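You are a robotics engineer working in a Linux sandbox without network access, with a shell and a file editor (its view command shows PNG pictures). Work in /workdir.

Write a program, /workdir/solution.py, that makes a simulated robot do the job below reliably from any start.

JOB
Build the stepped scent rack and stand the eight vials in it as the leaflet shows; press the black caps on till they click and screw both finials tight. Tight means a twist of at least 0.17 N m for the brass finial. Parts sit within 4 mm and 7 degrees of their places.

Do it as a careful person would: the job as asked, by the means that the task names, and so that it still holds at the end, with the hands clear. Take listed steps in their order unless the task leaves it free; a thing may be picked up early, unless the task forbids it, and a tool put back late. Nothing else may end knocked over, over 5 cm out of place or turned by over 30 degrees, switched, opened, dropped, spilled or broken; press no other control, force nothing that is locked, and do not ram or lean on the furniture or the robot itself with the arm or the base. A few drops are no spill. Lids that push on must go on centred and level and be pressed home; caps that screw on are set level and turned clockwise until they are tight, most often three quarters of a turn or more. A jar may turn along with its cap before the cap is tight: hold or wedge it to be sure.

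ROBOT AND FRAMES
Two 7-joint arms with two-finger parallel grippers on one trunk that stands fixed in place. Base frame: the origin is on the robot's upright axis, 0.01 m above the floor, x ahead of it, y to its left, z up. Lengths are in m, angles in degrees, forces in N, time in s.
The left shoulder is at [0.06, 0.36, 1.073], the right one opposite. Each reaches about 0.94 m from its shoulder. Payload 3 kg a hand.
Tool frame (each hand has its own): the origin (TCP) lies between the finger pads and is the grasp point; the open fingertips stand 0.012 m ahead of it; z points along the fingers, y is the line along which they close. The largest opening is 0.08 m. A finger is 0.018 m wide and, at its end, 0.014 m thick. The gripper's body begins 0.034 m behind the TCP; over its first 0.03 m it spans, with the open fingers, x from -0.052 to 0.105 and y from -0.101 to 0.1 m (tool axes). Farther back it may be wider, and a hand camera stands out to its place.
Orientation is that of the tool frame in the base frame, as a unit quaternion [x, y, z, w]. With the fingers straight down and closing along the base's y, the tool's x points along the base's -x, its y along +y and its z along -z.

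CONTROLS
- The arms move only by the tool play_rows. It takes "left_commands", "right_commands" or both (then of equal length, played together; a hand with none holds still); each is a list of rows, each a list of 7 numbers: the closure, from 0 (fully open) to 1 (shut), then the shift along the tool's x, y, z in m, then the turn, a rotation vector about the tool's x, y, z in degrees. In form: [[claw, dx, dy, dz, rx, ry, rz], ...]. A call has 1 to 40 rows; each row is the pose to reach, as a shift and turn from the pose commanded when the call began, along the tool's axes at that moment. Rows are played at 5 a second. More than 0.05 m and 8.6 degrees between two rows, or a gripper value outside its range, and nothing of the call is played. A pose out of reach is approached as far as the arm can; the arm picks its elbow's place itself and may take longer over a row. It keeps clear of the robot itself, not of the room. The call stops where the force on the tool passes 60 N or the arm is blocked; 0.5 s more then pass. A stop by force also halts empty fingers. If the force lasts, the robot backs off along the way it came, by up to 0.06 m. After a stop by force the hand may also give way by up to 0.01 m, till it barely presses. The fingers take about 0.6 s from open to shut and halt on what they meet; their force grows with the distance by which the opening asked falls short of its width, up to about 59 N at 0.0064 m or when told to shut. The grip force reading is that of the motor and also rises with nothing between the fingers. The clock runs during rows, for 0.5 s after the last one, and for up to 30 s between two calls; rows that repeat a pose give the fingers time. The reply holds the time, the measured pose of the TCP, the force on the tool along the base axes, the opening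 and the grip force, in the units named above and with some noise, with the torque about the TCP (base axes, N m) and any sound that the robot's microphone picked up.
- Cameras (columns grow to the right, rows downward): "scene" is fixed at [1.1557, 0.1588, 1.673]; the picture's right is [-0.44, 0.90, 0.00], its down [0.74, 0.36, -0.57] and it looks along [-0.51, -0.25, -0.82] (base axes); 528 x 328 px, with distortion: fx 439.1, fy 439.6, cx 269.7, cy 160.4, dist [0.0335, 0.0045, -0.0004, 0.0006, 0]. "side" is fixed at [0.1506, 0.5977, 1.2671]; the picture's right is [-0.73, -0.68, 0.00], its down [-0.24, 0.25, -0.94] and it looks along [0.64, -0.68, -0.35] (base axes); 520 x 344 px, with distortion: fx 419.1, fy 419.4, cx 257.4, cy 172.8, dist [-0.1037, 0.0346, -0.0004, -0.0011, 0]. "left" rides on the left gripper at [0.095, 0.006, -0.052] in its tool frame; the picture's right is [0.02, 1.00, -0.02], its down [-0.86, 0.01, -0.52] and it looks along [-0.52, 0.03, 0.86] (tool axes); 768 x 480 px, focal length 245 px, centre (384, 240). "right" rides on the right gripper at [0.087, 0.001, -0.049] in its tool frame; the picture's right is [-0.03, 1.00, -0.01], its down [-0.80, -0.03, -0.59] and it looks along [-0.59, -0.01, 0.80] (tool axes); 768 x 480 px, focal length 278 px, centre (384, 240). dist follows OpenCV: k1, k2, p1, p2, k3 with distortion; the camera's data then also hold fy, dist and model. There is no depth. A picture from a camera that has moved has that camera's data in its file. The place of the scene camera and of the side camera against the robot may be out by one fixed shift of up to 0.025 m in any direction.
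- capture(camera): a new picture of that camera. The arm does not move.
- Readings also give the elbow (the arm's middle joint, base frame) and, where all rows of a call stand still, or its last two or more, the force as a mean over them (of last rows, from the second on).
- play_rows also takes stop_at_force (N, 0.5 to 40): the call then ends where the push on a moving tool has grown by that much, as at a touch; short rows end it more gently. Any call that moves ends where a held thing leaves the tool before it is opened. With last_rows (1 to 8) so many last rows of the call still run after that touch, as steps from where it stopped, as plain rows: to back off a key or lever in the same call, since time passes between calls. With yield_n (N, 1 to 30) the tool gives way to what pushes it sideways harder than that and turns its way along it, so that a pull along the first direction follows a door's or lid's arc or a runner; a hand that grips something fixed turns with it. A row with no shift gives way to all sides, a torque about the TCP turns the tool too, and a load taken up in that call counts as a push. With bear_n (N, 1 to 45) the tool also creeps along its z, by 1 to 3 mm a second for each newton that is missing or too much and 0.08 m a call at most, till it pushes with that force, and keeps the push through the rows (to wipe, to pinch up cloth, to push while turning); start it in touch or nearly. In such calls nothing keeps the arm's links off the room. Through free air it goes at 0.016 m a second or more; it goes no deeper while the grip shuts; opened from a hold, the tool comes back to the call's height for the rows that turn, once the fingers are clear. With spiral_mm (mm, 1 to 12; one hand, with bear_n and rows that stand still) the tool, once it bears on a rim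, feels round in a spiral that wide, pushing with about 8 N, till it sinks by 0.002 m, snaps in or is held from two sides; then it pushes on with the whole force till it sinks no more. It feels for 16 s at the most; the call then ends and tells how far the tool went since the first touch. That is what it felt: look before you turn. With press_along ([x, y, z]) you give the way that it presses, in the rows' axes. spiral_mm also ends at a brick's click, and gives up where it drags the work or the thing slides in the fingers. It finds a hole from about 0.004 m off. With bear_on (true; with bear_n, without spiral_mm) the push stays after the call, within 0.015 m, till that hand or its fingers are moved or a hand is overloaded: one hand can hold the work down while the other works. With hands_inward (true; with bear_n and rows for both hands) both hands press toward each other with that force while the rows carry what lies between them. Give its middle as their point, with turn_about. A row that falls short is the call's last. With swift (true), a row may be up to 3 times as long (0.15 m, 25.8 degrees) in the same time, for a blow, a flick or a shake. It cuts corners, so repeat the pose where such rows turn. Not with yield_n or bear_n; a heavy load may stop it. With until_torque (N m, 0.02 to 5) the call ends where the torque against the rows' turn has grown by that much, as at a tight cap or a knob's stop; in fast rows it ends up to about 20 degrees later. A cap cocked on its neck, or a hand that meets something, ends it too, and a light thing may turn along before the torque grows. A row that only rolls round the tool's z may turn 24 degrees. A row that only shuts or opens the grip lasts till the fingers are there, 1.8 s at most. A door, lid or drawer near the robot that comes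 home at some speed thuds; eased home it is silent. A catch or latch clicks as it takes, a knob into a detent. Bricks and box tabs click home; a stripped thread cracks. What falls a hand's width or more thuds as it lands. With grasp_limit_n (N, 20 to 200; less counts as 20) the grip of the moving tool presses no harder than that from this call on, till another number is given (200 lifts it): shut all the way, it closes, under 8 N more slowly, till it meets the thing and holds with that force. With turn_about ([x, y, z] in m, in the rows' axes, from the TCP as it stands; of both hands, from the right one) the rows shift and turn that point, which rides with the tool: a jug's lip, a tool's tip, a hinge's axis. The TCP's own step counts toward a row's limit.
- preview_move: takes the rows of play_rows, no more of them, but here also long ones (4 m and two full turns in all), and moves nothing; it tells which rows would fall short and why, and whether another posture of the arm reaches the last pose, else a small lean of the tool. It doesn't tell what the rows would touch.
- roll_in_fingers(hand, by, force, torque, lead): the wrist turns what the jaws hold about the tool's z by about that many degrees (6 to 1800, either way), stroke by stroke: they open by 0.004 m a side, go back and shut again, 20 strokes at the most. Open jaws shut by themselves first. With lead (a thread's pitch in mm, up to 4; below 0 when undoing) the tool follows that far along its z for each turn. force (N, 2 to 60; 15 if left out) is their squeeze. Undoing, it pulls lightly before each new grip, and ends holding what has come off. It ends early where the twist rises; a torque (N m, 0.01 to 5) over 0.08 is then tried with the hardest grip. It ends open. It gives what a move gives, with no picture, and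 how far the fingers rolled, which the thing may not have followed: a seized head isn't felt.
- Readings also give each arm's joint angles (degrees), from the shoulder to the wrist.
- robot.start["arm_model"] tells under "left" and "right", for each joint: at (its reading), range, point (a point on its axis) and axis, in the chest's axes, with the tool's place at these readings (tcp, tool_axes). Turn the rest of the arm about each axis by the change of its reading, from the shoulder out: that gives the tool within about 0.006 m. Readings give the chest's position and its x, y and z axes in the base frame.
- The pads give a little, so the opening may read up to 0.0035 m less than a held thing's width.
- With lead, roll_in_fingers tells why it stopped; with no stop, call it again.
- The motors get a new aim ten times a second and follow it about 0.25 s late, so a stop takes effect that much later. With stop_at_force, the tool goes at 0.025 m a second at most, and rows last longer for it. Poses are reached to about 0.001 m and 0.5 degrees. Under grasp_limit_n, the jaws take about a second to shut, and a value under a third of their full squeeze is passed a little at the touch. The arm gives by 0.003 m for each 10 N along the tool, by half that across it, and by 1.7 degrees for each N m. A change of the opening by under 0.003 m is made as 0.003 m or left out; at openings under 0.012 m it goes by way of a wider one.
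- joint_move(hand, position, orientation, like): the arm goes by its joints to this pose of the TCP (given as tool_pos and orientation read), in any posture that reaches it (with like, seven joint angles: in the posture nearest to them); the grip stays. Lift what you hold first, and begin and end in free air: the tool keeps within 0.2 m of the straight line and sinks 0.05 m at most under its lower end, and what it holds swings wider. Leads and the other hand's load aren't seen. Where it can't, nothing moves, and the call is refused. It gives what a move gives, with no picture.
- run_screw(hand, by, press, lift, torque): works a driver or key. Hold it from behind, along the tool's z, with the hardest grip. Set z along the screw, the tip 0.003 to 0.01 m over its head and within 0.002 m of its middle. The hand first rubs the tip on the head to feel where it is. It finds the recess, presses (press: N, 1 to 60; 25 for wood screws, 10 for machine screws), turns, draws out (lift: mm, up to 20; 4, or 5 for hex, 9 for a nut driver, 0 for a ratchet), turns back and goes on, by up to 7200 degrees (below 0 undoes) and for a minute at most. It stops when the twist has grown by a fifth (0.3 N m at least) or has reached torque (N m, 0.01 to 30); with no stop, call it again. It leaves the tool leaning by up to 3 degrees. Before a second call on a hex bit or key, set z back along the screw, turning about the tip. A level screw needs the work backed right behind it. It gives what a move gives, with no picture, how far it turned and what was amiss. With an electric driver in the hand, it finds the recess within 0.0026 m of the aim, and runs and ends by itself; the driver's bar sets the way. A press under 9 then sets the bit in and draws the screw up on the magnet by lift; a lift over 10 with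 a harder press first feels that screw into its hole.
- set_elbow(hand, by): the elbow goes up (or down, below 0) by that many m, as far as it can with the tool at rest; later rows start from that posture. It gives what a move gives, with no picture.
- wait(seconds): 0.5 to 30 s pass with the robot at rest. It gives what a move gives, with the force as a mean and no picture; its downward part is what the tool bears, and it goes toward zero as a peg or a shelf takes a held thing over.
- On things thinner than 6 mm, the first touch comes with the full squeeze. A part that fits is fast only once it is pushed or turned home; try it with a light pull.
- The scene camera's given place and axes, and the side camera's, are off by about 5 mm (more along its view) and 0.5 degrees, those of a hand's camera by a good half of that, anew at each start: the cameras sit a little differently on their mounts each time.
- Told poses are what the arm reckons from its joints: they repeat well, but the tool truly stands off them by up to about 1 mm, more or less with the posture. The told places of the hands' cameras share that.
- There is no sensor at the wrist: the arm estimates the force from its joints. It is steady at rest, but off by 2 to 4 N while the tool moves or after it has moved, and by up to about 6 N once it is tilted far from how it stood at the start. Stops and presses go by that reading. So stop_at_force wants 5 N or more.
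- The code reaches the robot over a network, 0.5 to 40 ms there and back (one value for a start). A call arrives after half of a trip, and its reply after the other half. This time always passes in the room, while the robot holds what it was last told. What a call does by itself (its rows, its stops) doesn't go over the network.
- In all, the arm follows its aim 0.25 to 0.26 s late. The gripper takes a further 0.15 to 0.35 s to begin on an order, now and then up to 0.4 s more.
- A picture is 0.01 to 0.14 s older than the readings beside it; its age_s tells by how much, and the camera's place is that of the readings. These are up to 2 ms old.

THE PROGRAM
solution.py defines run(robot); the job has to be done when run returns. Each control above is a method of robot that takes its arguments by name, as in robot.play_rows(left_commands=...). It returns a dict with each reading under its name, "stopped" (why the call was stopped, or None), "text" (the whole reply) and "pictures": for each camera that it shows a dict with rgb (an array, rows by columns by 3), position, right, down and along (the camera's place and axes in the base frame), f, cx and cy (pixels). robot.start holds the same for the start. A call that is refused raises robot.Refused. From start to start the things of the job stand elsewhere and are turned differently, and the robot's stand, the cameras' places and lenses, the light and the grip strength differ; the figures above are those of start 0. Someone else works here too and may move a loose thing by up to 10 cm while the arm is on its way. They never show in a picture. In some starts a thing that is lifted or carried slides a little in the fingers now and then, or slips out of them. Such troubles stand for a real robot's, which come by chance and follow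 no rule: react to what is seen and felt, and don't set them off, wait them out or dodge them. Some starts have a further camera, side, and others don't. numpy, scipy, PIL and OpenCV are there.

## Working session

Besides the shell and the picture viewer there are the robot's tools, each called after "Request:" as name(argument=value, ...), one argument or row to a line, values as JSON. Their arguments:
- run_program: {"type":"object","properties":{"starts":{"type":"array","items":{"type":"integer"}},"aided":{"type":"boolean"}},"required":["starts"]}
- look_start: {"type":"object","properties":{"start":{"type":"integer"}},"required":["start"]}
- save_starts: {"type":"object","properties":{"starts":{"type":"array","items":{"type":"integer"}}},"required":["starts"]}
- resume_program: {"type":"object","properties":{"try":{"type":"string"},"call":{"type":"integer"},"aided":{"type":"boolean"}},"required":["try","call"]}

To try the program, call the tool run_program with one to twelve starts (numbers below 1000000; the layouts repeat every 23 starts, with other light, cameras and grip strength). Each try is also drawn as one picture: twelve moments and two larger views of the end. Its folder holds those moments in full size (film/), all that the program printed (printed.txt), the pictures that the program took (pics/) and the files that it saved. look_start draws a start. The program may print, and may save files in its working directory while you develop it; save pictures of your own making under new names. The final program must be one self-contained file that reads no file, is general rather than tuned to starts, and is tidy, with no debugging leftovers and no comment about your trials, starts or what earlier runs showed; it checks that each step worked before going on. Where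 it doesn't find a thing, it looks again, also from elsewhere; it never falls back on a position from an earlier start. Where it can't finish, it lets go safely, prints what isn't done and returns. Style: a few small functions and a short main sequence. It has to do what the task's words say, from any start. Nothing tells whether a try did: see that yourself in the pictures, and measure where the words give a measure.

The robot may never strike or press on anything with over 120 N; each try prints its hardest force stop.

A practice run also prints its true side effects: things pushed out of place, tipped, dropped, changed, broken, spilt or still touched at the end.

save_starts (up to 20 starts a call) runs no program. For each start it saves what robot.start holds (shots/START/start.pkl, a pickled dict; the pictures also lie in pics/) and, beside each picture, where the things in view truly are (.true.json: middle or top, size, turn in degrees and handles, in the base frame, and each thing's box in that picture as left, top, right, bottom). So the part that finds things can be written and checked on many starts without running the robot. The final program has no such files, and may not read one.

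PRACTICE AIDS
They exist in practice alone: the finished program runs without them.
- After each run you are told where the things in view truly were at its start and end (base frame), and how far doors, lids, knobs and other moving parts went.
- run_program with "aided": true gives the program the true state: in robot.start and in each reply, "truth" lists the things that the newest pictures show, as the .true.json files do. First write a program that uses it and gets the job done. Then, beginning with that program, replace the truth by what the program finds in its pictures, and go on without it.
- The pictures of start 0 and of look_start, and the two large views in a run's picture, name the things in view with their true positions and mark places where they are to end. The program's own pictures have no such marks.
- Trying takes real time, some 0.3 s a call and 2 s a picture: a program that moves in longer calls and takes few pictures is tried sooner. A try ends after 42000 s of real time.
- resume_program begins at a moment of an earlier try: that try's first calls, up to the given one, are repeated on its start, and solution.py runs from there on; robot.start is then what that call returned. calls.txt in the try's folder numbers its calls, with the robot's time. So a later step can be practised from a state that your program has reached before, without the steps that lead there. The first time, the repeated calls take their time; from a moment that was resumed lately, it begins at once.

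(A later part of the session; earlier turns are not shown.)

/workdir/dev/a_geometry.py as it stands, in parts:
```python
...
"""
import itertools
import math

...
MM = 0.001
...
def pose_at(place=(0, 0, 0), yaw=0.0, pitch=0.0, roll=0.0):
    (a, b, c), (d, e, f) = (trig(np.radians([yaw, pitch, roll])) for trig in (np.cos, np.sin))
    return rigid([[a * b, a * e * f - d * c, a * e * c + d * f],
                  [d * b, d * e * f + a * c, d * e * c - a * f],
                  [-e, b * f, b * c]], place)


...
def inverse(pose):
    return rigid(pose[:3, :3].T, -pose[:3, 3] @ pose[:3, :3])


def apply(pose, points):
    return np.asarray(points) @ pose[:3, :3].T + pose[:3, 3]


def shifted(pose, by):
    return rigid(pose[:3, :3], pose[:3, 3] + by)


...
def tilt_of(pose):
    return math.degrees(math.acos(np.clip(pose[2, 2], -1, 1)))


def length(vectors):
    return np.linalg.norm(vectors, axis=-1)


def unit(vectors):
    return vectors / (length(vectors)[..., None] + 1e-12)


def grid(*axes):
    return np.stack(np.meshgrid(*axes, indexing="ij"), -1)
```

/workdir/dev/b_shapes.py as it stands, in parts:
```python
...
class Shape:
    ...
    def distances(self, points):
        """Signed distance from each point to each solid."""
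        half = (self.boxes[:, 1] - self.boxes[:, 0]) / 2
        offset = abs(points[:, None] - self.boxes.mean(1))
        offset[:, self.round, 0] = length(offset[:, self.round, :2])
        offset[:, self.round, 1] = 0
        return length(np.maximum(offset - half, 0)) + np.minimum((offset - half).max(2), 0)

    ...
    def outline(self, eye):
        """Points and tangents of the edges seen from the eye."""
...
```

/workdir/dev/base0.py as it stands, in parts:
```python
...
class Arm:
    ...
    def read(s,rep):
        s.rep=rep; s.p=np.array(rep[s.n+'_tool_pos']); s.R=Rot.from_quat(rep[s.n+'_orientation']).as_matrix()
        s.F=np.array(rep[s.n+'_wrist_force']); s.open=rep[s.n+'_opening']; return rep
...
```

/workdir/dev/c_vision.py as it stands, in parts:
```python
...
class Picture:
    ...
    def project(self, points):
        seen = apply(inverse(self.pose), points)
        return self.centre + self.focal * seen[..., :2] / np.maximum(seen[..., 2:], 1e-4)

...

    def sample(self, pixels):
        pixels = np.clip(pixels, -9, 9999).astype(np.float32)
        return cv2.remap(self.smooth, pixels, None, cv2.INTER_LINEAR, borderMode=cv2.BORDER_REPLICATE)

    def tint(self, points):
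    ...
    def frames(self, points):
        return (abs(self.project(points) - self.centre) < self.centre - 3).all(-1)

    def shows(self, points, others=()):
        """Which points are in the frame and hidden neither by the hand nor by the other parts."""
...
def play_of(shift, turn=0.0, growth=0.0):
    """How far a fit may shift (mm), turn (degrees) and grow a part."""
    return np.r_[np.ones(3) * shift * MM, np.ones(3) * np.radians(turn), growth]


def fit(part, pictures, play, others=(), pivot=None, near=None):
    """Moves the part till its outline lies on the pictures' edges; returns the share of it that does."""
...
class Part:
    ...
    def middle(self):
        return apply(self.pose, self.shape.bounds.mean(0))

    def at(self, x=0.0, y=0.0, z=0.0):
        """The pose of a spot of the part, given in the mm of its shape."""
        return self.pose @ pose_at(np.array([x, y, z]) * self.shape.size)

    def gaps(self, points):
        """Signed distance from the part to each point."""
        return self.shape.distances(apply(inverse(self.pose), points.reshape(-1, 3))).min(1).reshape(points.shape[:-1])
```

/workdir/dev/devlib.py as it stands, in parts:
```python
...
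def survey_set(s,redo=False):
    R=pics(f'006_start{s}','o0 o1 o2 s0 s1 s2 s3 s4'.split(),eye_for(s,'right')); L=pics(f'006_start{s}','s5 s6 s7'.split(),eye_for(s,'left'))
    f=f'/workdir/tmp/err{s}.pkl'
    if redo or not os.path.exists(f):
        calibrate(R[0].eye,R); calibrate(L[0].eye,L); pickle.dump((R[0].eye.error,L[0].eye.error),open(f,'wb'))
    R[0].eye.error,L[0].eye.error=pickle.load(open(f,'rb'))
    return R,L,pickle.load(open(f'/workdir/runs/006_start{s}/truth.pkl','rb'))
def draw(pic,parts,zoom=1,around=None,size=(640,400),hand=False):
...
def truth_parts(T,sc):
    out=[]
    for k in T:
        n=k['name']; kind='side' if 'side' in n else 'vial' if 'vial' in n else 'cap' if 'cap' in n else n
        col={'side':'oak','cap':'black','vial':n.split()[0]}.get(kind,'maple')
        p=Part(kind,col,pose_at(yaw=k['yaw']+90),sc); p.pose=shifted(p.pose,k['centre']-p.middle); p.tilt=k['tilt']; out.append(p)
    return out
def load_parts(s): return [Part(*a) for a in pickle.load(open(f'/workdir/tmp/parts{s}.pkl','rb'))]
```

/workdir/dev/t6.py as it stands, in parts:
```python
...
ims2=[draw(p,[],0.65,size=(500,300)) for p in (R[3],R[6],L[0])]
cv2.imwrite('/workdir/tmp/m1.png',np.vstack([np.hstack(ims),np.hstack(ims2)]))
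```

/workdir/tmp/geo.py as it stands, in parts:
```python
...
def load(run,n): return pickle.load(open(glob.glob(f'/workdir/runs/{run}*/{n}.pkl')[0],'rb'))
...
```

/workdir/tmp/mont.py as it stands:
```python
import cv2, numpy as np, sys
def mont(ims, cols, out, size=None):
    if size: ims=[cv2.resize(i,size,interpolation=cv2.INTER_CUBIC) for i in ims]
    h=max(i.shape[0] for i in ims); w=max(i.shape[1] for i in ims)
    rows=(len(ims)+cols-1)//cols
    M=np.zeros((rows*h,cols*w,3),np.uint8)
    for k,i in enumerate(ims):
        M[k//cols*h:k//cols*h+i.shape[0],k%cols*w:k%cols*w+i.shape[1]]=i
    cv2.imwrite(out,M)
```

```bash
cd /workdir && cat > dev/d_search.py <<'E'
# ---------------------------------------------------------------- finding things

VIAL_TINTS = {"red": (-0.48, 1.24, 0.08), "orange": (-0.16, 0.7, 0.83), "yellow": (0.17, 0.14, 1.36),
              "green": (-0.37, -0.7, 0.85), "teal": (-0.23, -0.96, 0.1), "blue": (-0.45, -0.24, -0.83),
              "purple": (-0.43, 0.62, -0.75), "pink": (0.29, 0.46, -0.15)}
TINTS = {**VIAL_TINTS, "walnut": (-0.2, 0.39, 0.32), "oak": (-0.17, 0.29, 0.53), "maple": (0.5, 0.08, 0.41),
         "black": (-0.8, 0.03, 0.09), "brass": (-0.05, 0.3, 0.85), "grey": (0, 0, 0), "table": (0.43, 0.22, 0.35)}
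ROUND = ("cap", "finial", "vial")


def resemblance(tints, colour):
    wanted = np.array(TINTS[colour])
    spread = np.r_[0.2 + 0.25 * abs(wanted[0]), 0.04, 0.07] + 0.15 * length(wanted[1:])
    return (1 + (((tints - wanted) / spread) ** 2).sum(-1) / 4) ** -3


def likeness(pictures, points, colour):
    """How much a grid of points looks like the colour from all sides, and not like the ground (0 to 1)."""
    seen, tints = (np.array([ask(picture, points) for picture in pictures]) for ask in (Picture.frames, Picture.tint))
    like = resemblance(tints, colour)
    like /= like + 0.1 + resemblance(tints, "grey") + resemblance(tints, "table")
    return (seen * like).sum(0) / (seen.sum(0) + 0.5)


def rest_poses(part):
    """For each face that the part may rest on, its poses at all headings."""
    low, high = part.shape.bounds
    if part.kind in ROUND:
        lying = pose_at(Z * high[0], 0, 90) @ pose_at(-(low + high) / 2)
        return [[np.eye(4)], [pose_at(yaw=yaw) @ lying for yaw in range(0, 360, 20)]]
    return [[pose_at(yaw=yaw) for yaw in range(-90, 270 if part.kind == "side" else 90, 6)]]


def candidates(part, poses, pictures, ground, others):
    """The poses on a grid of ground points at which the part's colour fills its shape and ends with it."""
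    cell, size = length(ground[1, 0, :2] - ground[0, 0, :2]), length(np.ptp(part.shape.bounds, axis=0))
    across = np.arange(-round(size / 2 / cell) - 3, round(size / 2 / cell) + 4) * cell
    scores = np.zeros((len(poses), *ground.shape[:2]))
    for height in part.moved(poses[0]).middle[2] * np.array([0.6, 1.4]):
        layer = ground + Z * height
        like = likeness(pictures, layer, part.colour)
        for other in others:
            like[other.gaps(layer) < cell] = 0
        for score, pose in zip(scores, poses):
            gap = part.moved(pose).gaps(grid(across, across, [height])[:, :, 0]) / cell
            inside, around = gap < 0, abs(gap - 2) < 1
            score += cv2.filter2D(like, -1, inside / inside.sum() - 0.9 * around / around.sum()) / 2
    best = scores.max(0)
    for _ in range(6):
        i, j = np.unravel_index(best.argmax(), best.shape)
        yield best[i, j], shifted(poses[scores[:, i, j].argmax()], ground[i, j])
        best[length(ground - ground[i, j]) < 20 * MM] = 0


def settle(part, pictures, others, shift=4.0):
    """Fits a loose part, which is free to turn only in the ways that its resting face allows."""
    if part.kind in ROUND:
        turn = (0, 8, 12) if tilt_of(part.pose) > 45 else 0
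    else:
        turn = (2, 10, 3) if part.kind in WELLS else (1.5, 0.5, 3) if part.kind == "side" else (0, 0, 3)
    rise = 1.5 if part.kind in (*ROUND, "side") else shift
    play = play_of((shift, shift, rise), turn, 0.03 * (part.kind == "base"))
    return [fit(part, pictures, play, others) for _ in range(2)][-1]


def search(part, pictures, grounds, others=()):
    """Moves the part to where the pictures show it best; returns how well they do (0 to 1)."""
    others, best = [other for other in others if other is not part], 0.0
    part.fits = []
    for poses in rest_poses(part):
        found = [each for ground in grounds for each in candidates(part, poses, pictures, ground, others)]
        for score, pose in sorted(found, key=lambda each: -each[0])[:8]:
            trial = part.moved(pose)
            support = settle(trial, pictures, others) if score > 0.05 else 0.0
            part.fits.append((support, score))
            if support > best:
                best, part.pose, part.shape = support, trial.pose, trial.shape
    return best
E
python - <<'E'
p='/workdir/dev/c_vision.py'; s=open(p).read()
s=s.replace('''    def gaps(self, points):
        """Signed distance from the part to each point."""
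        return self.shape.distances(apply(inverse(self.pose), points.reshape(-1, 3))).min(1).reshape(points.shape[:-1])
''','''    def moved(self, pose):
        other = copy.copy(self)
        other.pose = pose
        return other

    def gaps(self, points, most=0.03):
        """Signed distance from the part to each point, as far as it matters."""
        local, (low, high) = apply(inverse(self.pose), points), self.shape.bounds
        near = ((local > low - most) & (local < high + most)).all(-1)
        gaps = np.full(near.shape, most)
        gaps[near] = self.shape.distances(local[near]).min(1, initial=most)
        return gaps
''')
open(p,'w').write(s)
p='/workdir/dev/a_geometry.py'; s=open(p).read()
s=s.replace("import itertools\n","import copy\nimport itertools\n"); open(p,'w').write(s)
E
cat > dev/t9.py <<'E'
exec(open('/workdir/dev/devlib.py').read())
for s in map(int,sys.argv[1:]):
    R,L,T=survey_set(s); P=R[3:]+L
    base=Part('base','walnut',*pickle.load(open(f'/workdir/tmp/base{s}.pkl','rb'))); sc=base.shape.scale
    pts=apply(base.pose,grid(np.linspace(-140,-80,8),np.linspace(-170,340,40),[0])[:,:,0]*sc*MM)
    for Q in (R,L):
        Q[0].eye.grey=np.log(12+np.median(np.concatenate([p.sample(p.project(pts))[p.frames(pts)] for p in Q]),0))
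    mat=Part('mat','grey',base.at(-38.5),sc)
    g=apply(mat.pose,grid(np.arange(-.19,.17,.003),np.arange(-.44,.44,.003),[0])[:,:,0])
    g[...,2]-=0.008*(mat.gaps(g)>0.007)
    parts=[base]; t=time.time(); line=''
    for kind,col in [('side','oak')]*2+[('three well rail','maple')]*2+[('two well rail','maple')]+[('vial',c) for c in VIAL_TINTS]+[('cap','black')]*4+[('finial','brass')]*2:
        p=Part(kind,col,np.eye(4),sc); sup=search(p,P,[g+Z*0.007*(kind in WELLS)],parts); parts.append(p)
        c=[np.array(k['centre']) for k in T if kind in k['name'] and (kind!='vial' or col in k['name'])]
        e=min((p.middle-k for k in c),key=length)*1000 if c else np.zeros(3)
        first=[i for i,f in enumerate(p.fits) if f[0]>min(sup-0.01,0.66)][0]
        line+=' %d:%.2f'%(first,sup)
        if sup<0.62 or (length(e)>2 and kind!='cap') or tilt_of(p.pose)>45: print('  %-22s %.2f tilt %2.0f'%(p.name,sup,tilt_of(p.pose)),e.round(1),' '.join('%.0f/%.0f'%(f[0]*100,f[1]*100) for f in p.fits))
    print(s,line,'%.0fs'%(time.time()-t),flush=True)
    pickle.dump([(p.kind,p.colour,p.pose,p.shape.scale) for p in parts+[mat]],open(f'/workdir/tmp/parts{s}.pkl','wb'))
E
export OMP_NUM_THREADS=1 OPENBLAS_NUM_THREADS=1; (python dev/t9.py 1 3 4 5 7 8 > tmp/o1.txt &  python dev/t9.py 9 11 14 16 19 21 > tmp/o2.txt; wait); cat tmp/o1.txt tmp/o2.txt
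```

```text
  oak side               0.37 tilt  1 [-186.9  134.8   -8.8] 0/27 0/25 28/24 23/22 37/21 27/21
  green vial             0.74 tilt  0 [-120.5   71.5   -0.8] 66/29 74/7 39/6 0/4 0/4 0/3 47/27 47/22 35/15 36/9 48/8 38/7
  teal vial              0.28 tilt  0 [ -9.4 -24.3  -1.5] 28/13 14/8 0/5 0/5 0/3 0/2 22/13 18/10 24/8 0/4 0/4 0/3
  purple vial            0.75 tilt  0 [ 0.5 -0.1 -2.4] 75/23 73/8 44/6 0/4 0/3 0/3 39/24 37/18 44/15 43/13 42/12 29/10
  black cap              0.61 tilt  0 [-0.6 -0.1 -0.6] 61/31 15/28 26/26 27/25 31/23 43/22 53/32 18/28 33/27 23/27 35/25 28/22
  brass finial           0.61 tilt  0 [0. 0. 0.] 61/43 51/33 21/21 34/21 18/20 22/19 51/42 38/39 39/25 35/22 27/22 32/22
  brass finial           0.51 tilt  0 [0. 0. 0.] 51/33 21/21 34/21 18/20 22/19 25/19 38/39 39/25 35/22 27/22 32/22 29/21
1  0:0.67 4:0.37 1:0.68 5:0.68 0:0.68 3:0.77 0:0.77 0:0.75 1:0.74 0:0.28 0:0.73 0:0.75 0:0.73 3:0.72 0:0.63 5:0.63 0:0.61 0:0.61 0:0.51 31s
  oak side               0.22 tilt  2 [ 43.4 -87.9   0.4] 17/28 22/26 13/25 18/25 16/25 19/24
  oak side               0.25 tilt  1 [ 54.4 -63.2  -2.4] 21/36 24/29 14/27 14/26 17/26 25/26
  teal vial              0.49 tilt  0 [ 0.5  0.  -0.2] 49/20 42/6 0/2 0/2 0/2 0/2 31/17 28/12 33/10 31/7 24/6 0/4
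  purple vial            0.75 tilt  0 [-59.3 -82.7  -0.1] 73/35 21/8 75/8 44/8 73/7 0/4 39/32 31/27 35/15 31/13 30/12 29/12
  pink vial              0.73 tilt  0 [60.6 82.8 -0.6] 30/17 27/12 39/5 37/5 73/5 0/5 11/17 21/14 28/9 25/7 31/6 27/6
  brass finial           0.48 tilt  0 [0. 0. 0.] 48/43 36/26 35/23 25/20 29/20 30/18 42/45 29/32 33/26 25/24 27/20 31/20
3  1:0.22 5:0.25 0:0.83 0:0.79 0:0.80 0:0.69 0:0.66 0:0.78 0:0.68 0:0.49 0:0.74 0:0.75 4:0.73 0:0.79 0:0.76 1:0.71 0:0.66 1:0.74 0:0.48 30s
  oak side               0.21 tilt  1 [ 31.4 -52.3   1. ] 16/27 21/24 18/23 12/23 18/23 15/22
  oak side               0.25 tilt  1 [ 48.9 -28.6  -0.2] 25/30 19/27 20/25 20/25 23/25 18/23
  green vial             0.80 tilt  0 [-160.3    7.7   -0.4] 77/27 25/7 25/5 80/5 30/5 0/3 45/25 37/19 38/16 28/12 43/9 39/7
  teal vial              0.39 tilt  0 [ 240.4 -334.6  -10.5] 23/15 33/8 39/7 0/4 0/3 0/3 20/17 21/12 23/9 8/5 29/5 0/4
  black cap              0.39 tilt  0 [ 18.4 -83.3   0.2] 31/41 39/31 23/30 22/29 35/29 29/29 34/43 25/34 24/33 27/32 23/31 25/30
  black cap              0.45 tilt  0 [ 10.  -95.4  -2.7] 31/41 45/32 23/30 22/29 35/29 29/29 34/43 30/35 24/33 27/32 23/31 25/30
4  1:0.21 0:0.25 0:0.80 0:0.76 0:0.69 0:0.76 1:0.74 0:0.81 0:0.80 2:0.39 0:0.77 0:0.77 0:0.70 1:0.81 1:0.75 1:0.39 1:0.45 0:0.73 0:0.70 32s
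  oak side               0.42 tilt  1 [ 0.8 -5.3  0.8] 0/28 21/22 25/21 42/21 17/20 27/20
  maple three well rail  0.51 tilt  1 [-71.8 -12.1  -0.5] 51/41 43/36 42/36 35/31 41/31 31/28
  maple two well rail    0.47 tilt  3 [ 80.1 -13.3  -3.5] 31/24 47/21 35/21 38/20 32/19 24/17
  green vial             0.79 tilt  0 [ -3.3 123.6  -0.7] 75/36 22/9 38/6 79/6 29/6 0/4 35/42 32/32 26/22 34/13 27/11 32/7
  teal vial              0.75 tilt  0 [   3.1 -124.2   -0. ] 27/14 32/9 36/6 75/6 0/4 0/2 16/18 23/13 22/7 37/6 23/5 32/5
  black cap              0.35 tilt 83 [ 195.1 -111.2    6.3] 30/35 29/24 15/24 28/23 25/23 25/23 21/38 34/27 32/26 35/25 33/25 21/24
  black cap              0.34 tilt 84 [ 123.2 -102.7    5. ] 30/35 27/25 15/24 28/23 25/23 23/23 21/38 34/27 31/27 33/25 21/24 34/24
5  0:0.66 3:0.42 1:0.72 0:0.51 1:0.47 0:0.78 0:0.73 0:0.80 0:0.79 3:0.75 0:0.76 0:0.73 0:0.68 0:0.77 0:0.74 9:0.35 7:0.34 0:0.71 0:0.63 33s
  oak side               0.28 tilt  1 [-56.1  -4.1   1.7] 0/26 0/26 27/24 28/23 22/23 21/22
  maple three well rail  0.53 tilt  0 [ 78.2 -22.2  -0.9] 53/36 46/34 46/33 36/29 38/28 41/26
  maple two well rail    0.64 tilt  0 [84.  29.6 -0.9] 64/23 56/20 58/20 48/19 50/16 45/15
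  green vial             0.75 tilt  0 [37.8 13.4  0.6] 70/35 75/7 15/7 0/5 0/3 0/2 34/32 32/28 39/22 31/12 19/10 35/6
  teal vial              0.40 tilt 85 [-21.6  -7.5 -14.1] 30/11 25/9 33/5 0/4 0/2 0/2 25/13 23/10 20/7 27/6 40/5 0/4
  purple vial            0.73 tilt  0 [-113.1  -32.9    0.5] 71/32 73/10 25/9 36/7 26/5 0/5 34/26 39/19 41/16 29/13 31/13 23/10
  pink vial              0.71 tilt  0 [113.8  33.1  -0. ] 27/18 13/14 37/7 71/7 37/7 0/5 18/20 21/17 18/12 28/7 38/6 30/6
  black cap              0.49 tilt 77 [  17.7 -221.2   -2.3] 19/28 22/26 12/25 12/24 33/22 30/21 21/30 22/28 19/26 20/25 49/24 24/22
  brass finial           0.47 tilt  0 [0. 0. 0.] 47/32 23/23 21/21 16/20 16/20 39/20 45/38 35/28 30/24 27/23 28/23 22/22
7  0:0.67 2:0.28 3:0.78 0:0.53 0:0.64 0:0.70 0:0.79 0:0.74 0:0.75 10:0.40 0:0.72 0:0.73 3:0.71 0:0.79 0:0.75 0:0.73 10:0.49 1:0.68 0:0.47 25s
  oak side               0.52 tilt  2 [ 2.1  2.5 -2. ] 52/25 16/25 13/24 19/24 14/23 13/23
  oak side               0.45 tilt  2 [ 2.2  1.3 -1.6] 45/28 16/25 13/24 19/24 14/23 13/23
  maple three well rail  0.51 tilt  2 [ 1.7  0.3 -2.5] 40/35 38/31 33/30 50/28 31/26 51/26
  maple three well rail  0.50 tilt  1 [ 0.5  0.4 -1.8] 40/35 38/31 33/30 50/28 31/26 33/26
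  maple two well rail    0.52 tilt  1 [ 0.7  0.6 -1.8] 52/35 35/31 35/30 32/26 33/25 25/23
  red vial               0.58 tilt  0 [ 0.6  1.  -1.3] 58/31 30/21 28/18 21/15 24/14 27/12 35/37 40/31 28/31 28/25 32/22 33/16
  orange vial            0.52 tilt  0 [ 1.5  2.9 -1.4] 52/30 36/17 44/13 33/9 26/8 26/8 33/36 28/27 29/17 36/16 35/15 33/13
  yellow vial            0.61 tilt  0 [0.5 1.6 0.4] 61/42 30/18 32/16 49/8 27/7 32/6 38/42 36/29 28/25 28/23 24/19 35/18
  green vial             0.49 tilt  0 [ 1.4  3.1 -2.5] 49/33 30/5 0/4 0/2 0/2 0/2 38/34 40/29 30/16 33/13 34/10 31/6
  teal vial              0.58 tilt  0 [ 1.2  1.8 -0.4] 58/31 29/5 0/5 0/3 0/3 0/3 35/32 44/20 34/16 36/12 35/12 33/7
  blue vial              0.51 tilt  0 [ 2.8  2.3 -2.5] 51/27 46/10 28/5 0/3 0/2 0/1 39/30 39/21 40/16 31/13 35/12 40/8
  purple vial            0.54 tilt  0 [ 1.   2.7 -3.7] 54/35 29/7 47/7 0/5 0/3 0/3 38/40 43/25 39/17 25/16 33/15 21/13
  pink vial              0.46 tilt  0 [ 3.6  3.5 -2.1] 46/27 21/10 35/9 31/9 29/7 31/6 36/34 29/28 24/19 30/17 35/12 26/8
  black cap              0.56 tilt  0 [ 0.3  0.2 -1. ] 56/28 25/26 28/24 27/24 25/23 28/22 49/31 29/29 36/26 33/26 35/25 33/25
  black cap              0.36 tilt 68 [167.4 -76.3   1.4] 25/26 28/24 27/24 25/23 28/22 24/22 29/29 36/26 33/26 35/25 33/25 28/25
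  black cap              0.35 tilt 111 [ 147.6 -210.     8.9] 26/26 0/24 27/24 25/23 28/22 24/22 28/29 33/26 35/25 33/25 28/25 0/24
  black cap              0.39 tilt 95 [ 153.9 -231.2   -0.2] 26/26 39/24 0/24 27/24 28/22 24/22 28/29 39/26 33/26 33/25 28/25 0/24
  brass finial           0.57 tilt  0 [0. 0. 0.] 54/38 57/36 23/26 27/24 16/20 29/20 44/41 45/38 29/26 19/23 23/21 20/21
  brass finial           0.54 tilt  0 [0. 0. 0.] 54/38 23/26 27/24 16/20 29/20 26/20 44/41 29/26 19/23 23/21 20/21 29/21
8  0:0.52 0:0.45 5:0.51 3:0.50 0:0.52 0:0.58 0:0.52 0:0.61 0:0.49 0:0.58 0:0.51 0:0.54 0:0.46 0:0.56 7:0.36 8:0.35 1:0.39 1:0.57 0:0.54 26s
  red vial               0.51 tilt 89 [-16.2  -0.5  -0.1] 36/28 21/21 29/16 23/15 28/15 17/12 36/32 51/31 36/27 34/23 41/18 37/17
  green vial             0.70 tilt  0 [100.1 -32.7   0.9] 70/34 26/8 32/8 32/8 70/5 0/3 33/37 39/24 29/19 32/14 22/10 33/9
  teal vial              0.70 tilt  0 [-100.    33.1    0.7] 44/11 16/10 70/8 0/5 0/4 0/3 9/15 10/12 16/8 33/6 14/5 16/5
  brass finial           0.43 tilt 87 [0. 0. 0.] 36/27 17/27 24/27 15/26 28/26 15/25 43/31 36/30 29/29 24/29 26/29 19/28
9  5:0.66 0:0.73 0:0.79 0:0.78 0:0.77 7:0.51 0:0.69 0:0.76 0:0.70 2:0.70 0:0.74 0:0.69 0:0.73 0:0.80 0:0.78 0:0.77 0:0.76 0:0.76 6:0.43 27s
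  oak side               0.56 tilt  0 [-0.2  0.1  0.4] 56/24 28/23 21/22 22/21 15/21 28/20
  oak side               0.49 tilt  2 [ 0.8 -0.7 -3.5] 47/25 19/22 18/21 15/21 49/19 20/19
  purple vial            0.64 tilt  0 [ 25.4 112.8   0.7] 62/33 19/10 64/8 20/5 36/5 0/4 31/35 25/24 32/22 21/15 19/14 29/13
  black cap              0.62 tilt  0 [-0.5 -0.4 -0.2] 62/34 34/28 20/26 27/26 39/25 33/25 54/34 35/29 21/27 36/27 23/26 33/26
  brass finial           0.61 tilt  0 [0. 0. 0.] 61/40 19/22 17/20 16/19 26/19 17/18 39/45 41/23 30/22 24/22 32/20 28/20
11  0:0.56 4:0.49 0:0.74 1:0.69 0:0.72 0:0.64 0:0.67 0:0.65 0:0.67 0:0.63 0:0.63 2:0.64 0:0.66 0:0.69 0:0.65 1:0.64 0:0.62 0:0.70 0:0.61 28s
  oak side               0.45 tilt  0 [ 0.7  1.4 -6.6] 0/26 21/24 45/24 22/23 22/23 33/23
  green vial             0.73 tilt  0 [-20.8 -86.1   0.3] 68/32 69/9 27/9 73/6 0/4 0/2 36/34 34/28 28/14 34/14 34/12 33/5
  teal vial              0.28 tilt 78 [-13.6  29.9 -10.7] 25/14 21/10 0/4 0/4 0/3 0/2 12/10 18/7 28/6 17/5 25/5 14/5
  brass finial           0.42 tilt 103 [0. 0. 0.] 42/38 34/21 12/19 31/17 15/17 17/16 42/44 27/23 13/19 16/19 24/19 34/18
14  0:0.63 2:0.45 0:0.70 0:0.67 0:0.72 0:0.70 0:0.70 0:0.72 0:0.73 8:0.28 0:0.69 0:0.66 0:0.65 0:0.76 0:0.76 0:0.76 0:0.73 0:0.67 0:0.42 30s
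  oak side               0.60 tilt  0 [-0.3 -0.2  0.5] 57/30 60/26 28/25 20/24 27/22 27/22
  maple three well rail  0.60 tilt  1 [-0.7  0.8  1.5] 46/35 60/34 40/32 41/31 36/30 35/30
  maple two well rail    0.61 tilt  2 [0.3 0.9 1.4] 61/35 43/32 36/31 36/29 38/26 40/26
  red vial               0.62 tilt  0 [ 0.4 -1.2  0.8] 62/30 37/25 20/20 29/17 23/16 19/11 30/32 37/30 31/27 29/25 31/18 28/13
  orange vial            0.52 tilt  0 [ 0.  -0.7  2.1] 52/23 35/21 20/13 34/11 21/11 19/10 28/27 31/22 32/21 37/20 38/19 29/17
  yellow vial            0.66 tilt  0 [-128.6    6.9    0.8] 59/35 35/23 37/14 29/11 66/10 27/7 26/32 30/22 25/22 29/21 28/17 39/16
  green vial             0.66 tilt  0 [ 73.1 -61.9   1.6] 33/16 21/7 66/5 34/5 0/4 0/3 19/14 17/10 11/7 0/5 0/5 0/4
  teal vial              0.23 tilt  0 [ -3.4 -15.4   1.5] 23/17 18/11 0/2 0/2 0/2 0/1 8/15 11/13 18/9 16/6 0/4 0/4
  purple vial            0.51 tilt  0 [-0.6 -1.5  1.6] 51/26 32/10 0/3 0/3 0/2 0/2 35/26 30/21 38/13 32/12 27/7 31/6
  pink vial              0.56 tilt  0 [-0.4 -1.2  2.4] 56/20 37/9 29/7 14/6 0/5 0/5 25/21 20/15 27/10 32/9 31/8 29/7
  black cap              0.41 tilt 85 [ -3.7 106.    5.1] 27/30 28/29 28/29 33/27 29/27 13/26 29/32 29/30 41/30 33/30 0/28 30/27
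  black cap              0.35 tilt  0 [ 192.9 -198.4    8. ] 27/30 28/29 33/27 29/27 13/26 35/25 29/32 29/30 33/30 0/28 30/27 33/26
  brass finial           0.60 tilt  0 [0. 0. 0.] 60/46 26/20 27/19 19/18 28/17 27/17 40/52 32/23 34/23 23/21 26/20 28/19
16  1:0.60 1:0.68 4:0.68 1:0.60 0:0.61 0:0.62 0:0.52 4:0.66 2:0.66 0:0.23 0:0.66 0:0.51 0:0.56 0:0.70 0:0.69 8:0.41 5:0.35 1:0.64 0:0.60 31s
  orange vial            0.71 tilt  0 [-0.6 -1.9  1.3] 71/32 34/15 38/13 42/13 43/12 33/10 40/29 33/22 31/21 40/20 40/19 38/18
  yellow vial            0.66 tilt  0 [ 0.1 -1.7  1.1] 66/29 43/19 43/19 63/10 31/9 38/7 40/29 35/23 37/20 44/18 36/17 31/15
  green vial             0.64 tilt  0 [ 0.2 -2.   0.9] 64/23 64/6 0/5 0/4 0/3 0/2 37/19 39/14 38/12 38/8 39/6 0/5
  purple vial            0.84 tilt  0 [-29.4 -55.3   1.3] 81/32 84/6 23/5 39/5 0/4 0/4 33/34 38/27 36/14 30/14 30/12 28/10
19  0:0.77 0:0.82 1:0.79 5:0.82 0:0.82 1:0.77 0:0.71 0:0.66 0:0.64 0:0.76 0:0.79 0:0.84 2:0.89 0:0.90 0:0.89 0:0.86 3:0.84 0:0.77 0:0.70 30s
  oak side               0.25 tilt  3 [-59.2 -68.7   1.2] 19/29 16/28 25/25 12/25 11/25 16/24
  oak side               0.22 tilt  2 [-54.2 -59.7   1. ] 18/29 16/28 22/28 12/25 11/25 16/25
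  green vial             0.74 tilt  0 [81.1 20.8  0.6] 71/33 29/7 40/7 21/6 74/5 41/5 35/30 27/24 35/14 32/13 43/11 36/6
  teal vial              0.71 tilt  0 [-80.7 -20.8   0.4] 15/10 30/9 32/8 33/7 14/6 71/5 13/17 27/15 12/9 25/9 26/5 18/5
  black cap              0.46 tilt 92 [ 56.9 -53.3  -1.1] 38/33 16/30 28/29 34/28 31/28 24/28 39/35 16/34 35/32 46/31 33/30 26/29
21  2:0.25 2:0.22 0:0.82 0:0.77 0:0.74 0:0.73 0:0.67 0:0.75 0:0.74 5:0.71 0:0.77 0:0.75 0:0.74 1:0.86 1:0.82 5:0.79 9:0.46 0:0.75 1:0.68 26s
```

```bash
cd /workdir && cat >> dev/devlib.py <<'E'
def setup(s):
    R,L,T=survey_set(s); P=R[3:]+L
    base=Part('base','walnut',*pickle.load(open(f'/workdir/tmp/base{s}.pkl','rb'))); sc=base.shape.scale
    pts=apply(base.pose,grid(np.linspace(-140,-80,8),np.linspace(-170,340,40),[0])[:,:,0]*sc*MM)
    for Q in (R,L):
        Q[0].eye.grey=np.log(12+np.median(np.concatenate([p.sample(p.project(pts))[p.frames(pts)] for p in Q]),0))
    mat=Part('mat','grey',base.at(-38.5),sc)
    g=apply(mat.pose,grid(np.arange(-.19,.17,.003),np.arange(-.44,.44,.003),[0])[:,:,0])
    g[...,2]-=0.008*(mat.gaps(g)>0.007)
    return R,L,T,P,base,sc,mat,g
E
cat > dev/t11.py <<'E'
exec(open('/workdir/dev/devlib.py').read())
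cols=[]
for s in (4,5):
    R,L,T,P,base,sc,mat,g=setup(s)
    l=g+Z*0.007
    st=np.array([np.where(p.frames(l)[...,None],p.sample(p.project(l)),np.nan) for p in P])
    ims=[np.nan_to_num(np.nanmedian(st,0))[...,::-1]]
    for c,h in (('oak',.02),('oak',.05),('black',.005),('black',.01)):
        ims.append(np.repeat(likeness(P,g+Z*h,c)[...,None]*300,3,2))
    cols.append(np.vstack([cv2.resize(np.clip(i,0,255).astype(np.uint8)[::-1,::-1],None,fx=2,fy=2) for i in ims]))
cv2.imwrite('/workdir/tmp/m1.png',np.hstack(cols))
E
python dev/t11.py 2>/dev/null
```

```text
(no output)
```

View /workdir/tmp/m1.png

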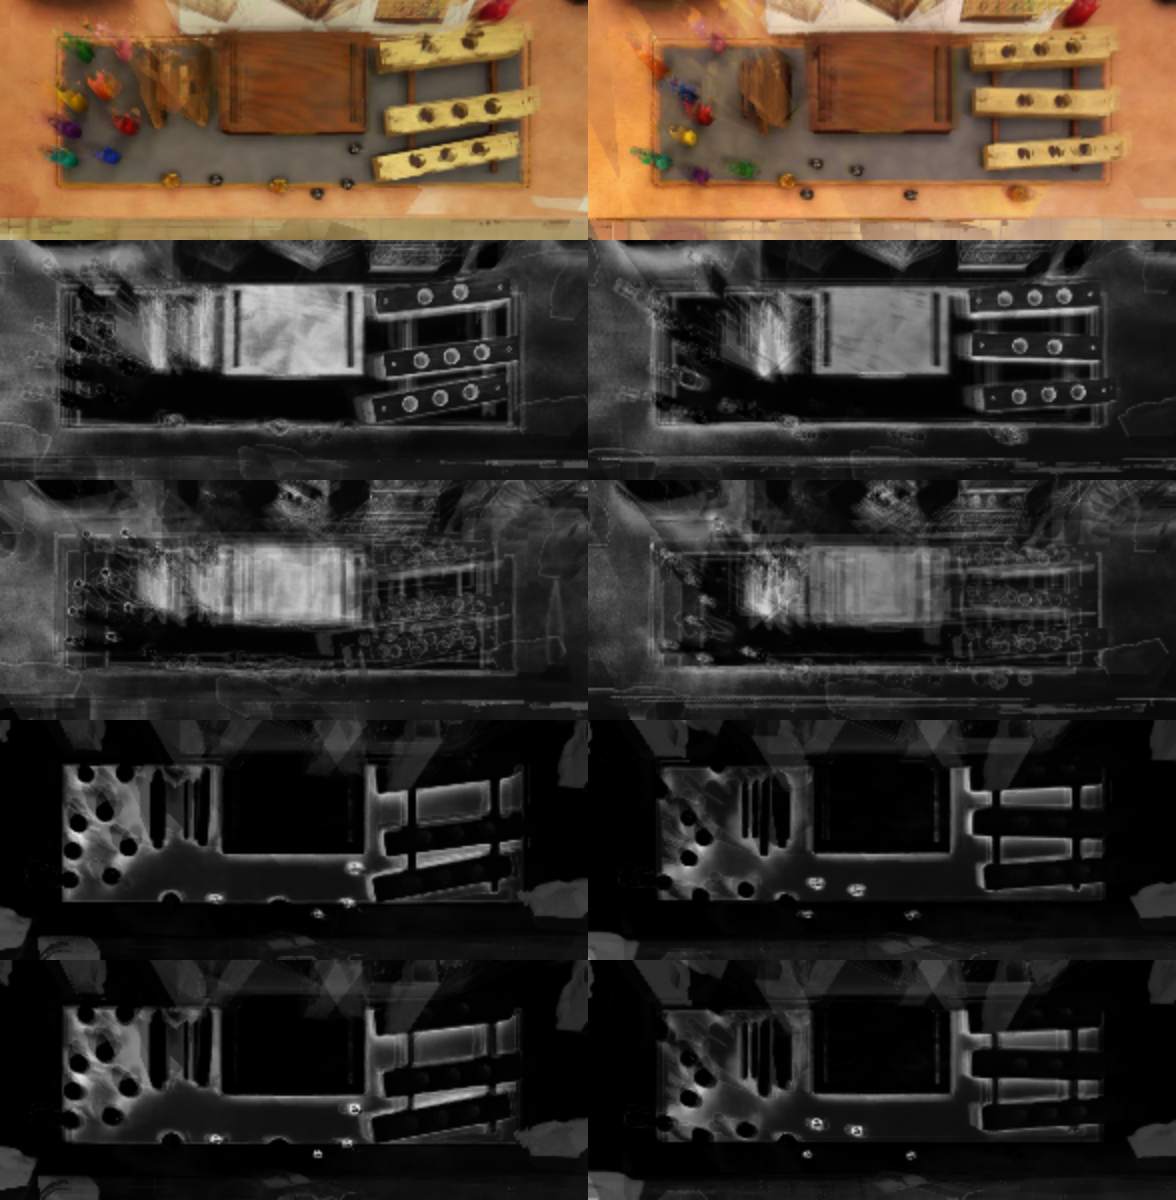

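```bash
cd /workdir && python - <<'E'
p='/workdir/dev/d_search.py'; s=open(p).read()
a=s.index('def likeness'); b=s.index('def rest_poses')
s=s[:a]+'''def likeness(pictures, points, colour):
    """How much a grid of points looks like this colour and no other, from all sides (0 to 1)."""
    seen, tints = (np.array([ask(picture, points) for picture in pictures]) for ask in (Picture.frames, Picture.tint))
    like, tints = np.zeros(seen.shape), tints[seen]
    like[seen] = resemblance(tints, colour) / (0.1 + sum(resemblance(tints, each) for each in TINTS))
    return like.sum(0) / (seen.sum(0) + 0.5)


def edge_votes(pictures, shape, poses):
    """For many poses at once, a rough measure of how well the pictures' edges run along the shape's."""
    points, tangents = shape.outline(inverse(poses[0])[:3, 2] * 0.3)
    few = slice(None, None, 1 + len(points) // 50)
    points, tangents = (each[few] @ poses[:, :3, :3].transpose(0, 2, 1) for each in (points, tangents))
    points, votes, count = points + poses[:, None, :3, 3], 0, 1
    for picture in pictures:
        pixels, seen = picture.project(points), picture.frames(points)
        u, v = unit(picture.project(points + 1e-4 * tangents) - pixels).transpose(2, 0, 1)
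        flow = picture.sample(pixels, picture.flow)
        votes, count = votes + (seen * (flow[..., 0] * (v * v - u * u) - flow[..., 1] * 2 * u * v)).mean(1), count + seen.mean(1)
    return votes / count


'''+s[b:]
a=s.index('    best = scores.max(0)'); b=s.index('def settle')
s=s[:a]+'''    k, i, j = np.unravel_index(np.argsort(-scores, None)[:500 + scores.size // 200], scores.shape)
    poses = np.array(poses)[k]
    poses[:, :3, 3] += ground[i, j]
    merits = np.sqrt(np.maximum(scores[k, i, j], 0) * np.maximum(edge_votes(pictures, part.shape, poses), 0))
    for _ in range(5):
        best = merits.argmax()
        yield merits[best], poses[best]
        merits[(length(ground[i, j] - ground[i[best], j[best]]) < 15 * MM) & (poses[:, :3, 1] @ poses[best, :3, 1] > 0.5)] = 0


'''+s[b:]
s=s.replace('''        for score, pose in sorted(found, key=lambda each: -each[0])[:8]:
            trial = part.moved(pose)
            support = settle(trial, pictures, others) if score > 0.05 else 0.0
            part.fits.append((support, score))
            if support > best:
                best, part.pose, part.shape = support, trial.pose, trial.shape
    return best''','''        for merit, pose in sorted(found, key=lambda each: -each[0])[:7]:
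            trial = part.moved(pose)
            fits.append((settle(trial, pictures, others) if merit > 0.05 else 0.0, merit, trial))
    part.fits = fits
    support, _, best = max(fits, key=lambda each: each[0] + each[1])
    part.pose, part.shape = best.pose, best.shape
    return support''').replace('''    others, best = [other for other in others if other is not part], 0.0
    part.fits = []''','''    others, fits = [other for other in others if other is not part], []''')
s=s.replace("return (1 + (((tints - wanted) / spread) ** 2).sum(-1) / 4) ** -3","return (1 + (tints - wanted) ** 2 @ (2 * spread) ** -2) ** -3")
open(p,'w').write(s)
p='/workdir/dev/c_vision.py'; s=open(p).read()
s=s.replace('''    def sample(self, pixels):
        pixels = np.clip(pixels, -9, 9999).astype(np.float32)
        return cv2.remap(self.smooth, pixels, None, cv2.INTER_LINEAR, borderMode=cv2.BORDER_REPLICATE)
''','''    @functools.cached_property
    def flow(self):
        """The edges' strength and doubled direction at each pixel."""
        u, v = (cv2.Sobel(self.smooth, -1, *order) / 4 for order in ((1, 0), (0, 1)))
        scale = (u * u + v * v).sum(2) + (0.08 * (length(self.smooth) + 50)) ** 2
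        return cv2.GaussianBlur(np.dstack([(u * u - v * v).sum(2), (2 * u * v).sum(2)]) / scale[..., None], (0, 0), 1.3)

    def sample(self, pixels, image=None):
        image, pixels = self.smooth if image is None else image, np.clip(pixels, -9, 9999).astype(np.float32)
        return cv2.remap(image, pixels, None, cv2.INTER_LINEAR, borderMode=cv2.BORDER_REPLICATE)
''')
open(p,'w').write(s)
p='/workdir/dev/a_geometry.py'; s=open(p).read()
s=s.replace("import itertools\n","import functools\nimport itertools\n"); open(p,'w').write(s)
E
cat > dev/t9.py <<'E'
exec(open('/workdir/dev/devlib.py').read())
for s in map(int,sys.argv[1:]):
    R,L,T,P,base,sc,mat,g=setup(s)
    parts=[base]; t=time.time(); line=''
    for kind,col in [('three well rail','maple')]*2+[('two well rail','maple')]+[('side','oak')]*2+[('vial',c) for c in VIAL_TINTS]+[('cap','black')]*4+[('finial','brass')]*2:
        p=Part(kind,col,np.eye(4),sc); sup=search(p,P,[g+Z*0.007*(kind in WELLS)],parts); parts.append(p)
        c=[np.array(k['centre']) for k in T if kind in k['name'] and (kind!='vial' or col in k['name'])]
        e=min((p.middle-k for k in c),key=length)*1000 if c else np.zeros(3)
        first=[i for i,f in enumerate(p.fits) if f[0]>min(sup-0.01,0.6)][0]
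        line+=' %d:%.0f'%(first,sup*100)
        if sup<0.55 or (length(e)>3 and kind!='cap') or tilt_of(p.pose)>45: print('  %-22s %.2f tilt %2.0f'%(p.name,sup,tilt_of(p.pose)),e.round(),' '.join('%.0f/%.0f'%(f[0]*100,f[1]*100) for f in p.fits))
    print(s,line,'%.0fs'%(time.time()-t),flush=True)
    pickle.dump([(p.kind,p.colour,p.pose,p.shape.scale) for p in parts+[mat]],open(f'/workdir/tmp/parts{s}.pkl','wb'))
E
cat > dev/both.sh <<'E'
export OMP_NUM_THREADS=1 OPENBLAS_NUM_THREADS=1; cd /workdir; (python dev/$1.py ${2:-1 3 4 5 7 8} > tmp/o1.txt 2>&1 &  python dev/$1.py ${3:-9 11 14 16 19 21} > tmp/o2.txt 2>&1; wait); cat tmp/o1.txt tmp/o2.txt
E
bash dev/both.sh t9 "1 3 4 5 7"
```

```text
  brass finial           0.51 tilt  0 [0. 0. 0.] 51/22 22/6 29/6 0/5 0/4 40/13 41/13 40/13 40/12 27/12
1  0:68 0:68 0:68 0:66 0:67 0:77 0:77 0:75 0:66 0:74 0:72 0:75 0:73 0:72 0:63 0:61 0:64 0:61 0:51 40s
  oak side               0.31 tilt  3 [-152.  -74.  -11.] 29/13 31/12 28/12 31/12 29/11
  oak side               0.31 tilt  2 [-152. -162.  -10.] 30/13 31/12 27/12 27/12 29/12
  teal vial              0.49 tilt  0 [ 0.  0. -0.] 49/20 32/7 38/5 35/5 0/4 33/10 31/9 32/9 32/9 28/8
  brass finial           0.49 tilt  0 [0. 0. 0.] 49/23 30/8 37/8 19/6 25/6 39/20 41/19 40/15 38/14 41/14
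3  0:79 0:83 0:80 1:31 1:31 0:69 0:65 0:78 0:68 0:49 0:74 0:73 0:75 0:76 0:79 0:81 0:71 0:75 0:49 41s
4  0:80 0:76 0:69 0:73 0:75 0:76 0:84 0:80 0:78 0:80 0:77 0:77 0:77 0:80 0:77 0:74 0:75 0:73 0:70 41s
5  0:72 1:66 0:70 0:66 0:69 0:78 0:73 0:80 0:75 0:79 0:76 0:73 0:68 0:74 0:77 0:78 0:70 0:71 0:63 42s
  brass finial           0.46 tilt  0 [0. 0. 0.] 46/21 17/7 13/5 21/5 16/5 43/18 46/18 41/14 35/14 26/13
7  0:78 0:79 0:76 0:67 0:69 0:70 0:79 0:74 0:72 0:74 0:71 0:71 0:74 0:75 0:79 0:73 0:80 0:68 0:46 43s
  red vial               0.62 tilt 87 [-0.  0. -0.] 36/12 23/10 26/10 28/10 20/9 62/26 30/21 51/21 31/18 33/17
  brass finial           0.50 tilt 103 [0. 0. 0.] 42/14 28/12 29/12 30/9 35/7 50/15 46/15 25/15 25/15 23/14
9  0:79 0:78 0:77 0:66 0:73 5:62 0:69 0:76 0:70 0:70 0:74 0:69 0:73 0:80 0:76 0:77 0:78 0:76 5:50 46s
11  0:74 0:69 0:72 0:56 0:61 0:64 0:67 0:65 0:67 0:64 0:63 0:62 0:64 0:69 0:65 0:64 0:62 0:70 0:61 42s
  brass finial           0.42 tilt  0 [0. 0. 0.] 42/26 24/7 26/6 48/6 29/5 42/19 41/17 43/17 43/11 28/9
14  0:70 0:67 0:72 0:64 0:67 0:70 0:70 0:72 0:68 0:73 0:69 0:66 0:65 0:76 0:76 0:73 0:76 0:67 0:42 40s
  purple vial            0.75 tilt  0 [-33. -45.   2.] 59/20 47/6 75/5 56/5 21/5 34/13 33/12 35/10 40/10 39/10
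16  0:68 0:60 0:61 0:60 0:59 0:62 0:61 0:68 0:66 0:66 0:66 2:75 2:71 0:71 0:70 0:67 0:69 0:64 0:60 45s
19  0:79 1:82 0:82 0:77 0:83 0:77 0:71 0:67 0:64 0:76 0:79 0:81 0:83 0:89 0:90 0:84 0:86 0:77 0:71 41s
  oak side               0.39 tilt  1 [-193.  -77.   -9.] 35/13 39/12 29/12 22/12 24/11
  oak side               0.33 tilt  2 [ 133. -282.   -8.] 29/12 22/12 24/11 21/11 33/11
21  0:77 0:83 0:74 1:39 4:33 0:72 0:67 0:75 0:71 0:74 0:77 0:75 0:74 0:86 0:82 0:84 0:79 0:75 0:68 42s
```

```bash
cd /workdir && cat > dev/t12.py <<'E'
exec(open('/workdir/dev/devlib.py').read())
ims=[]
for s in (1,5,7,9,14,16):
    R,L,T,P,base,sc,mat,g=setup(s); parts=load_parts(s); f=parts[-2]
    Q=sorted([p for p in P if p.shows(f.middle[None])[0]],key=lambda p:length(p.pose[:3,3]-f.middle))[:4]
    for p in (Q+Q)[:4]: ims.append(draw(p,[f],3.5,f.middle,(180,180)))
mont(ims,8,'/workdir/tmp/m1.png')
E
python dev/t12.py
```

```text
(no output)
```

View /workdir/tmp/m1.png

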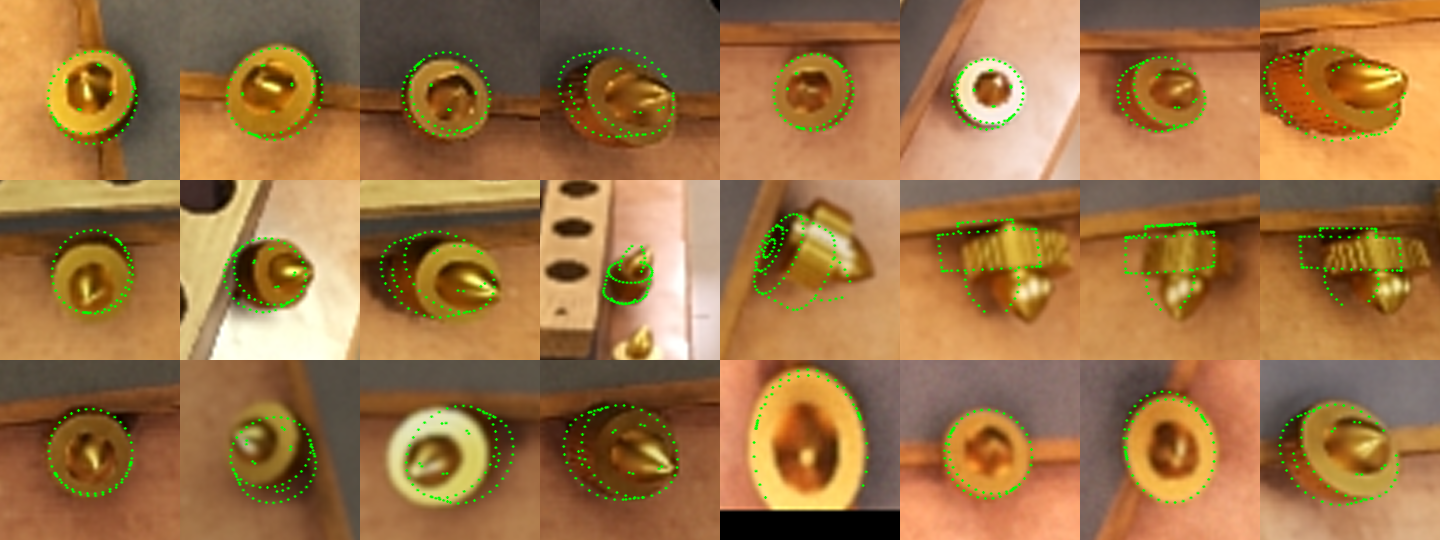

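```bash
cd /workdir && cat > dev/t13.py <<'E'
exec(open('/workdir/dev/devlib.py').read())
for s in map(int,sys.argv[1:]):
    R,L,T,P,base,sc,mat,g=setup(s)
    tp=[p for p in truth_parts(T,sc) if p.kind=='side']
    for p in tp:
        sup=settle(p,P,tp+[base])
        out=[]
        for h in (0.008,0.02,0.032,0.05,0.075):
            l=g+Z*h; like=likeness(P,l,'oak'); gap=p.gaps(l)/0.003
            out.append('%.2f-%.2f'%(like[gap<0].mean(),like[abs(gap-2)<1].mean()))
        v=edge_votes(P,p.shape,np.array([p.pose,p.pose@pose_at((0,0.0015,0),0),p.pose@pose_at((0,0.0015,0),3),p.pose@pose_at((0,0,0),180)]))
        print(s,round(sup,2),out,v.round(2))
E
bash dev/both.sh t13 "3 11 4" "21 16"
```

```text
3 0.68 ['0.24-0.11', '0.18-0.15', '0.18-0.13', '0.15-0.13', '0.12-0.14'] [0.27 0.26 0.21 0.11]
3 0.73 ['0.24-0.12', '0.25-0.15', '0.25-0.17', '0.18-0.16', '0.11-0.12'] [0.34 0.31 0.26 0.05]
11 0.61 ['0.29-0.20', '0.32-0.21', '0.28-0.20', '0.21-0.19', '0.24-0.17'] [0.24 0.22 0.17 0.08]
11 0.61 ['0.27-0.19', '0.26-0.20', '0.32-0.21', '0.29-0.22', '0.27-0.17'] [0.25 0.23 0.2  0.09]
4 0.74 ['0.28-0.18', '0.28-0.21', '0.25-0.17', '0.17-0.15', '0.11-0.13'] [0.31 0.26 0.23 0.07]
4 0.75 ['0.25-0.14', '0.24-0.17', '0.21-0.17', '0.18-0.16', '0.15-0.12'] [0.33 0.29 0.26 0.06]
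21 0.76 ['0.26-0.14', '0.24-0.18', '0.23-0.16', '0.19-0.15', '0.14-0.16'] [0.33 0.27 0.22 0.08]
21 0.74 ['0.26-0.12', '0.22-0.17', '0.21-0.18', '0.18-0.16', '0.13-0.14'] [0.33 0.27 0.23 0.09]
16 0.6 ['0.31-0.19', '0.38-0.24', '0.39-0.22', '0.25-0.23', '0.25-0.18'] [0.3  0.28 0.23 0.07]
16 0.59 ['0.28-0.19', '0.36-0.19', '0.41-0.22', '0.29-0.23', '0.26-0.16'] [0.31 0.28 0.25 0.1 ]
```

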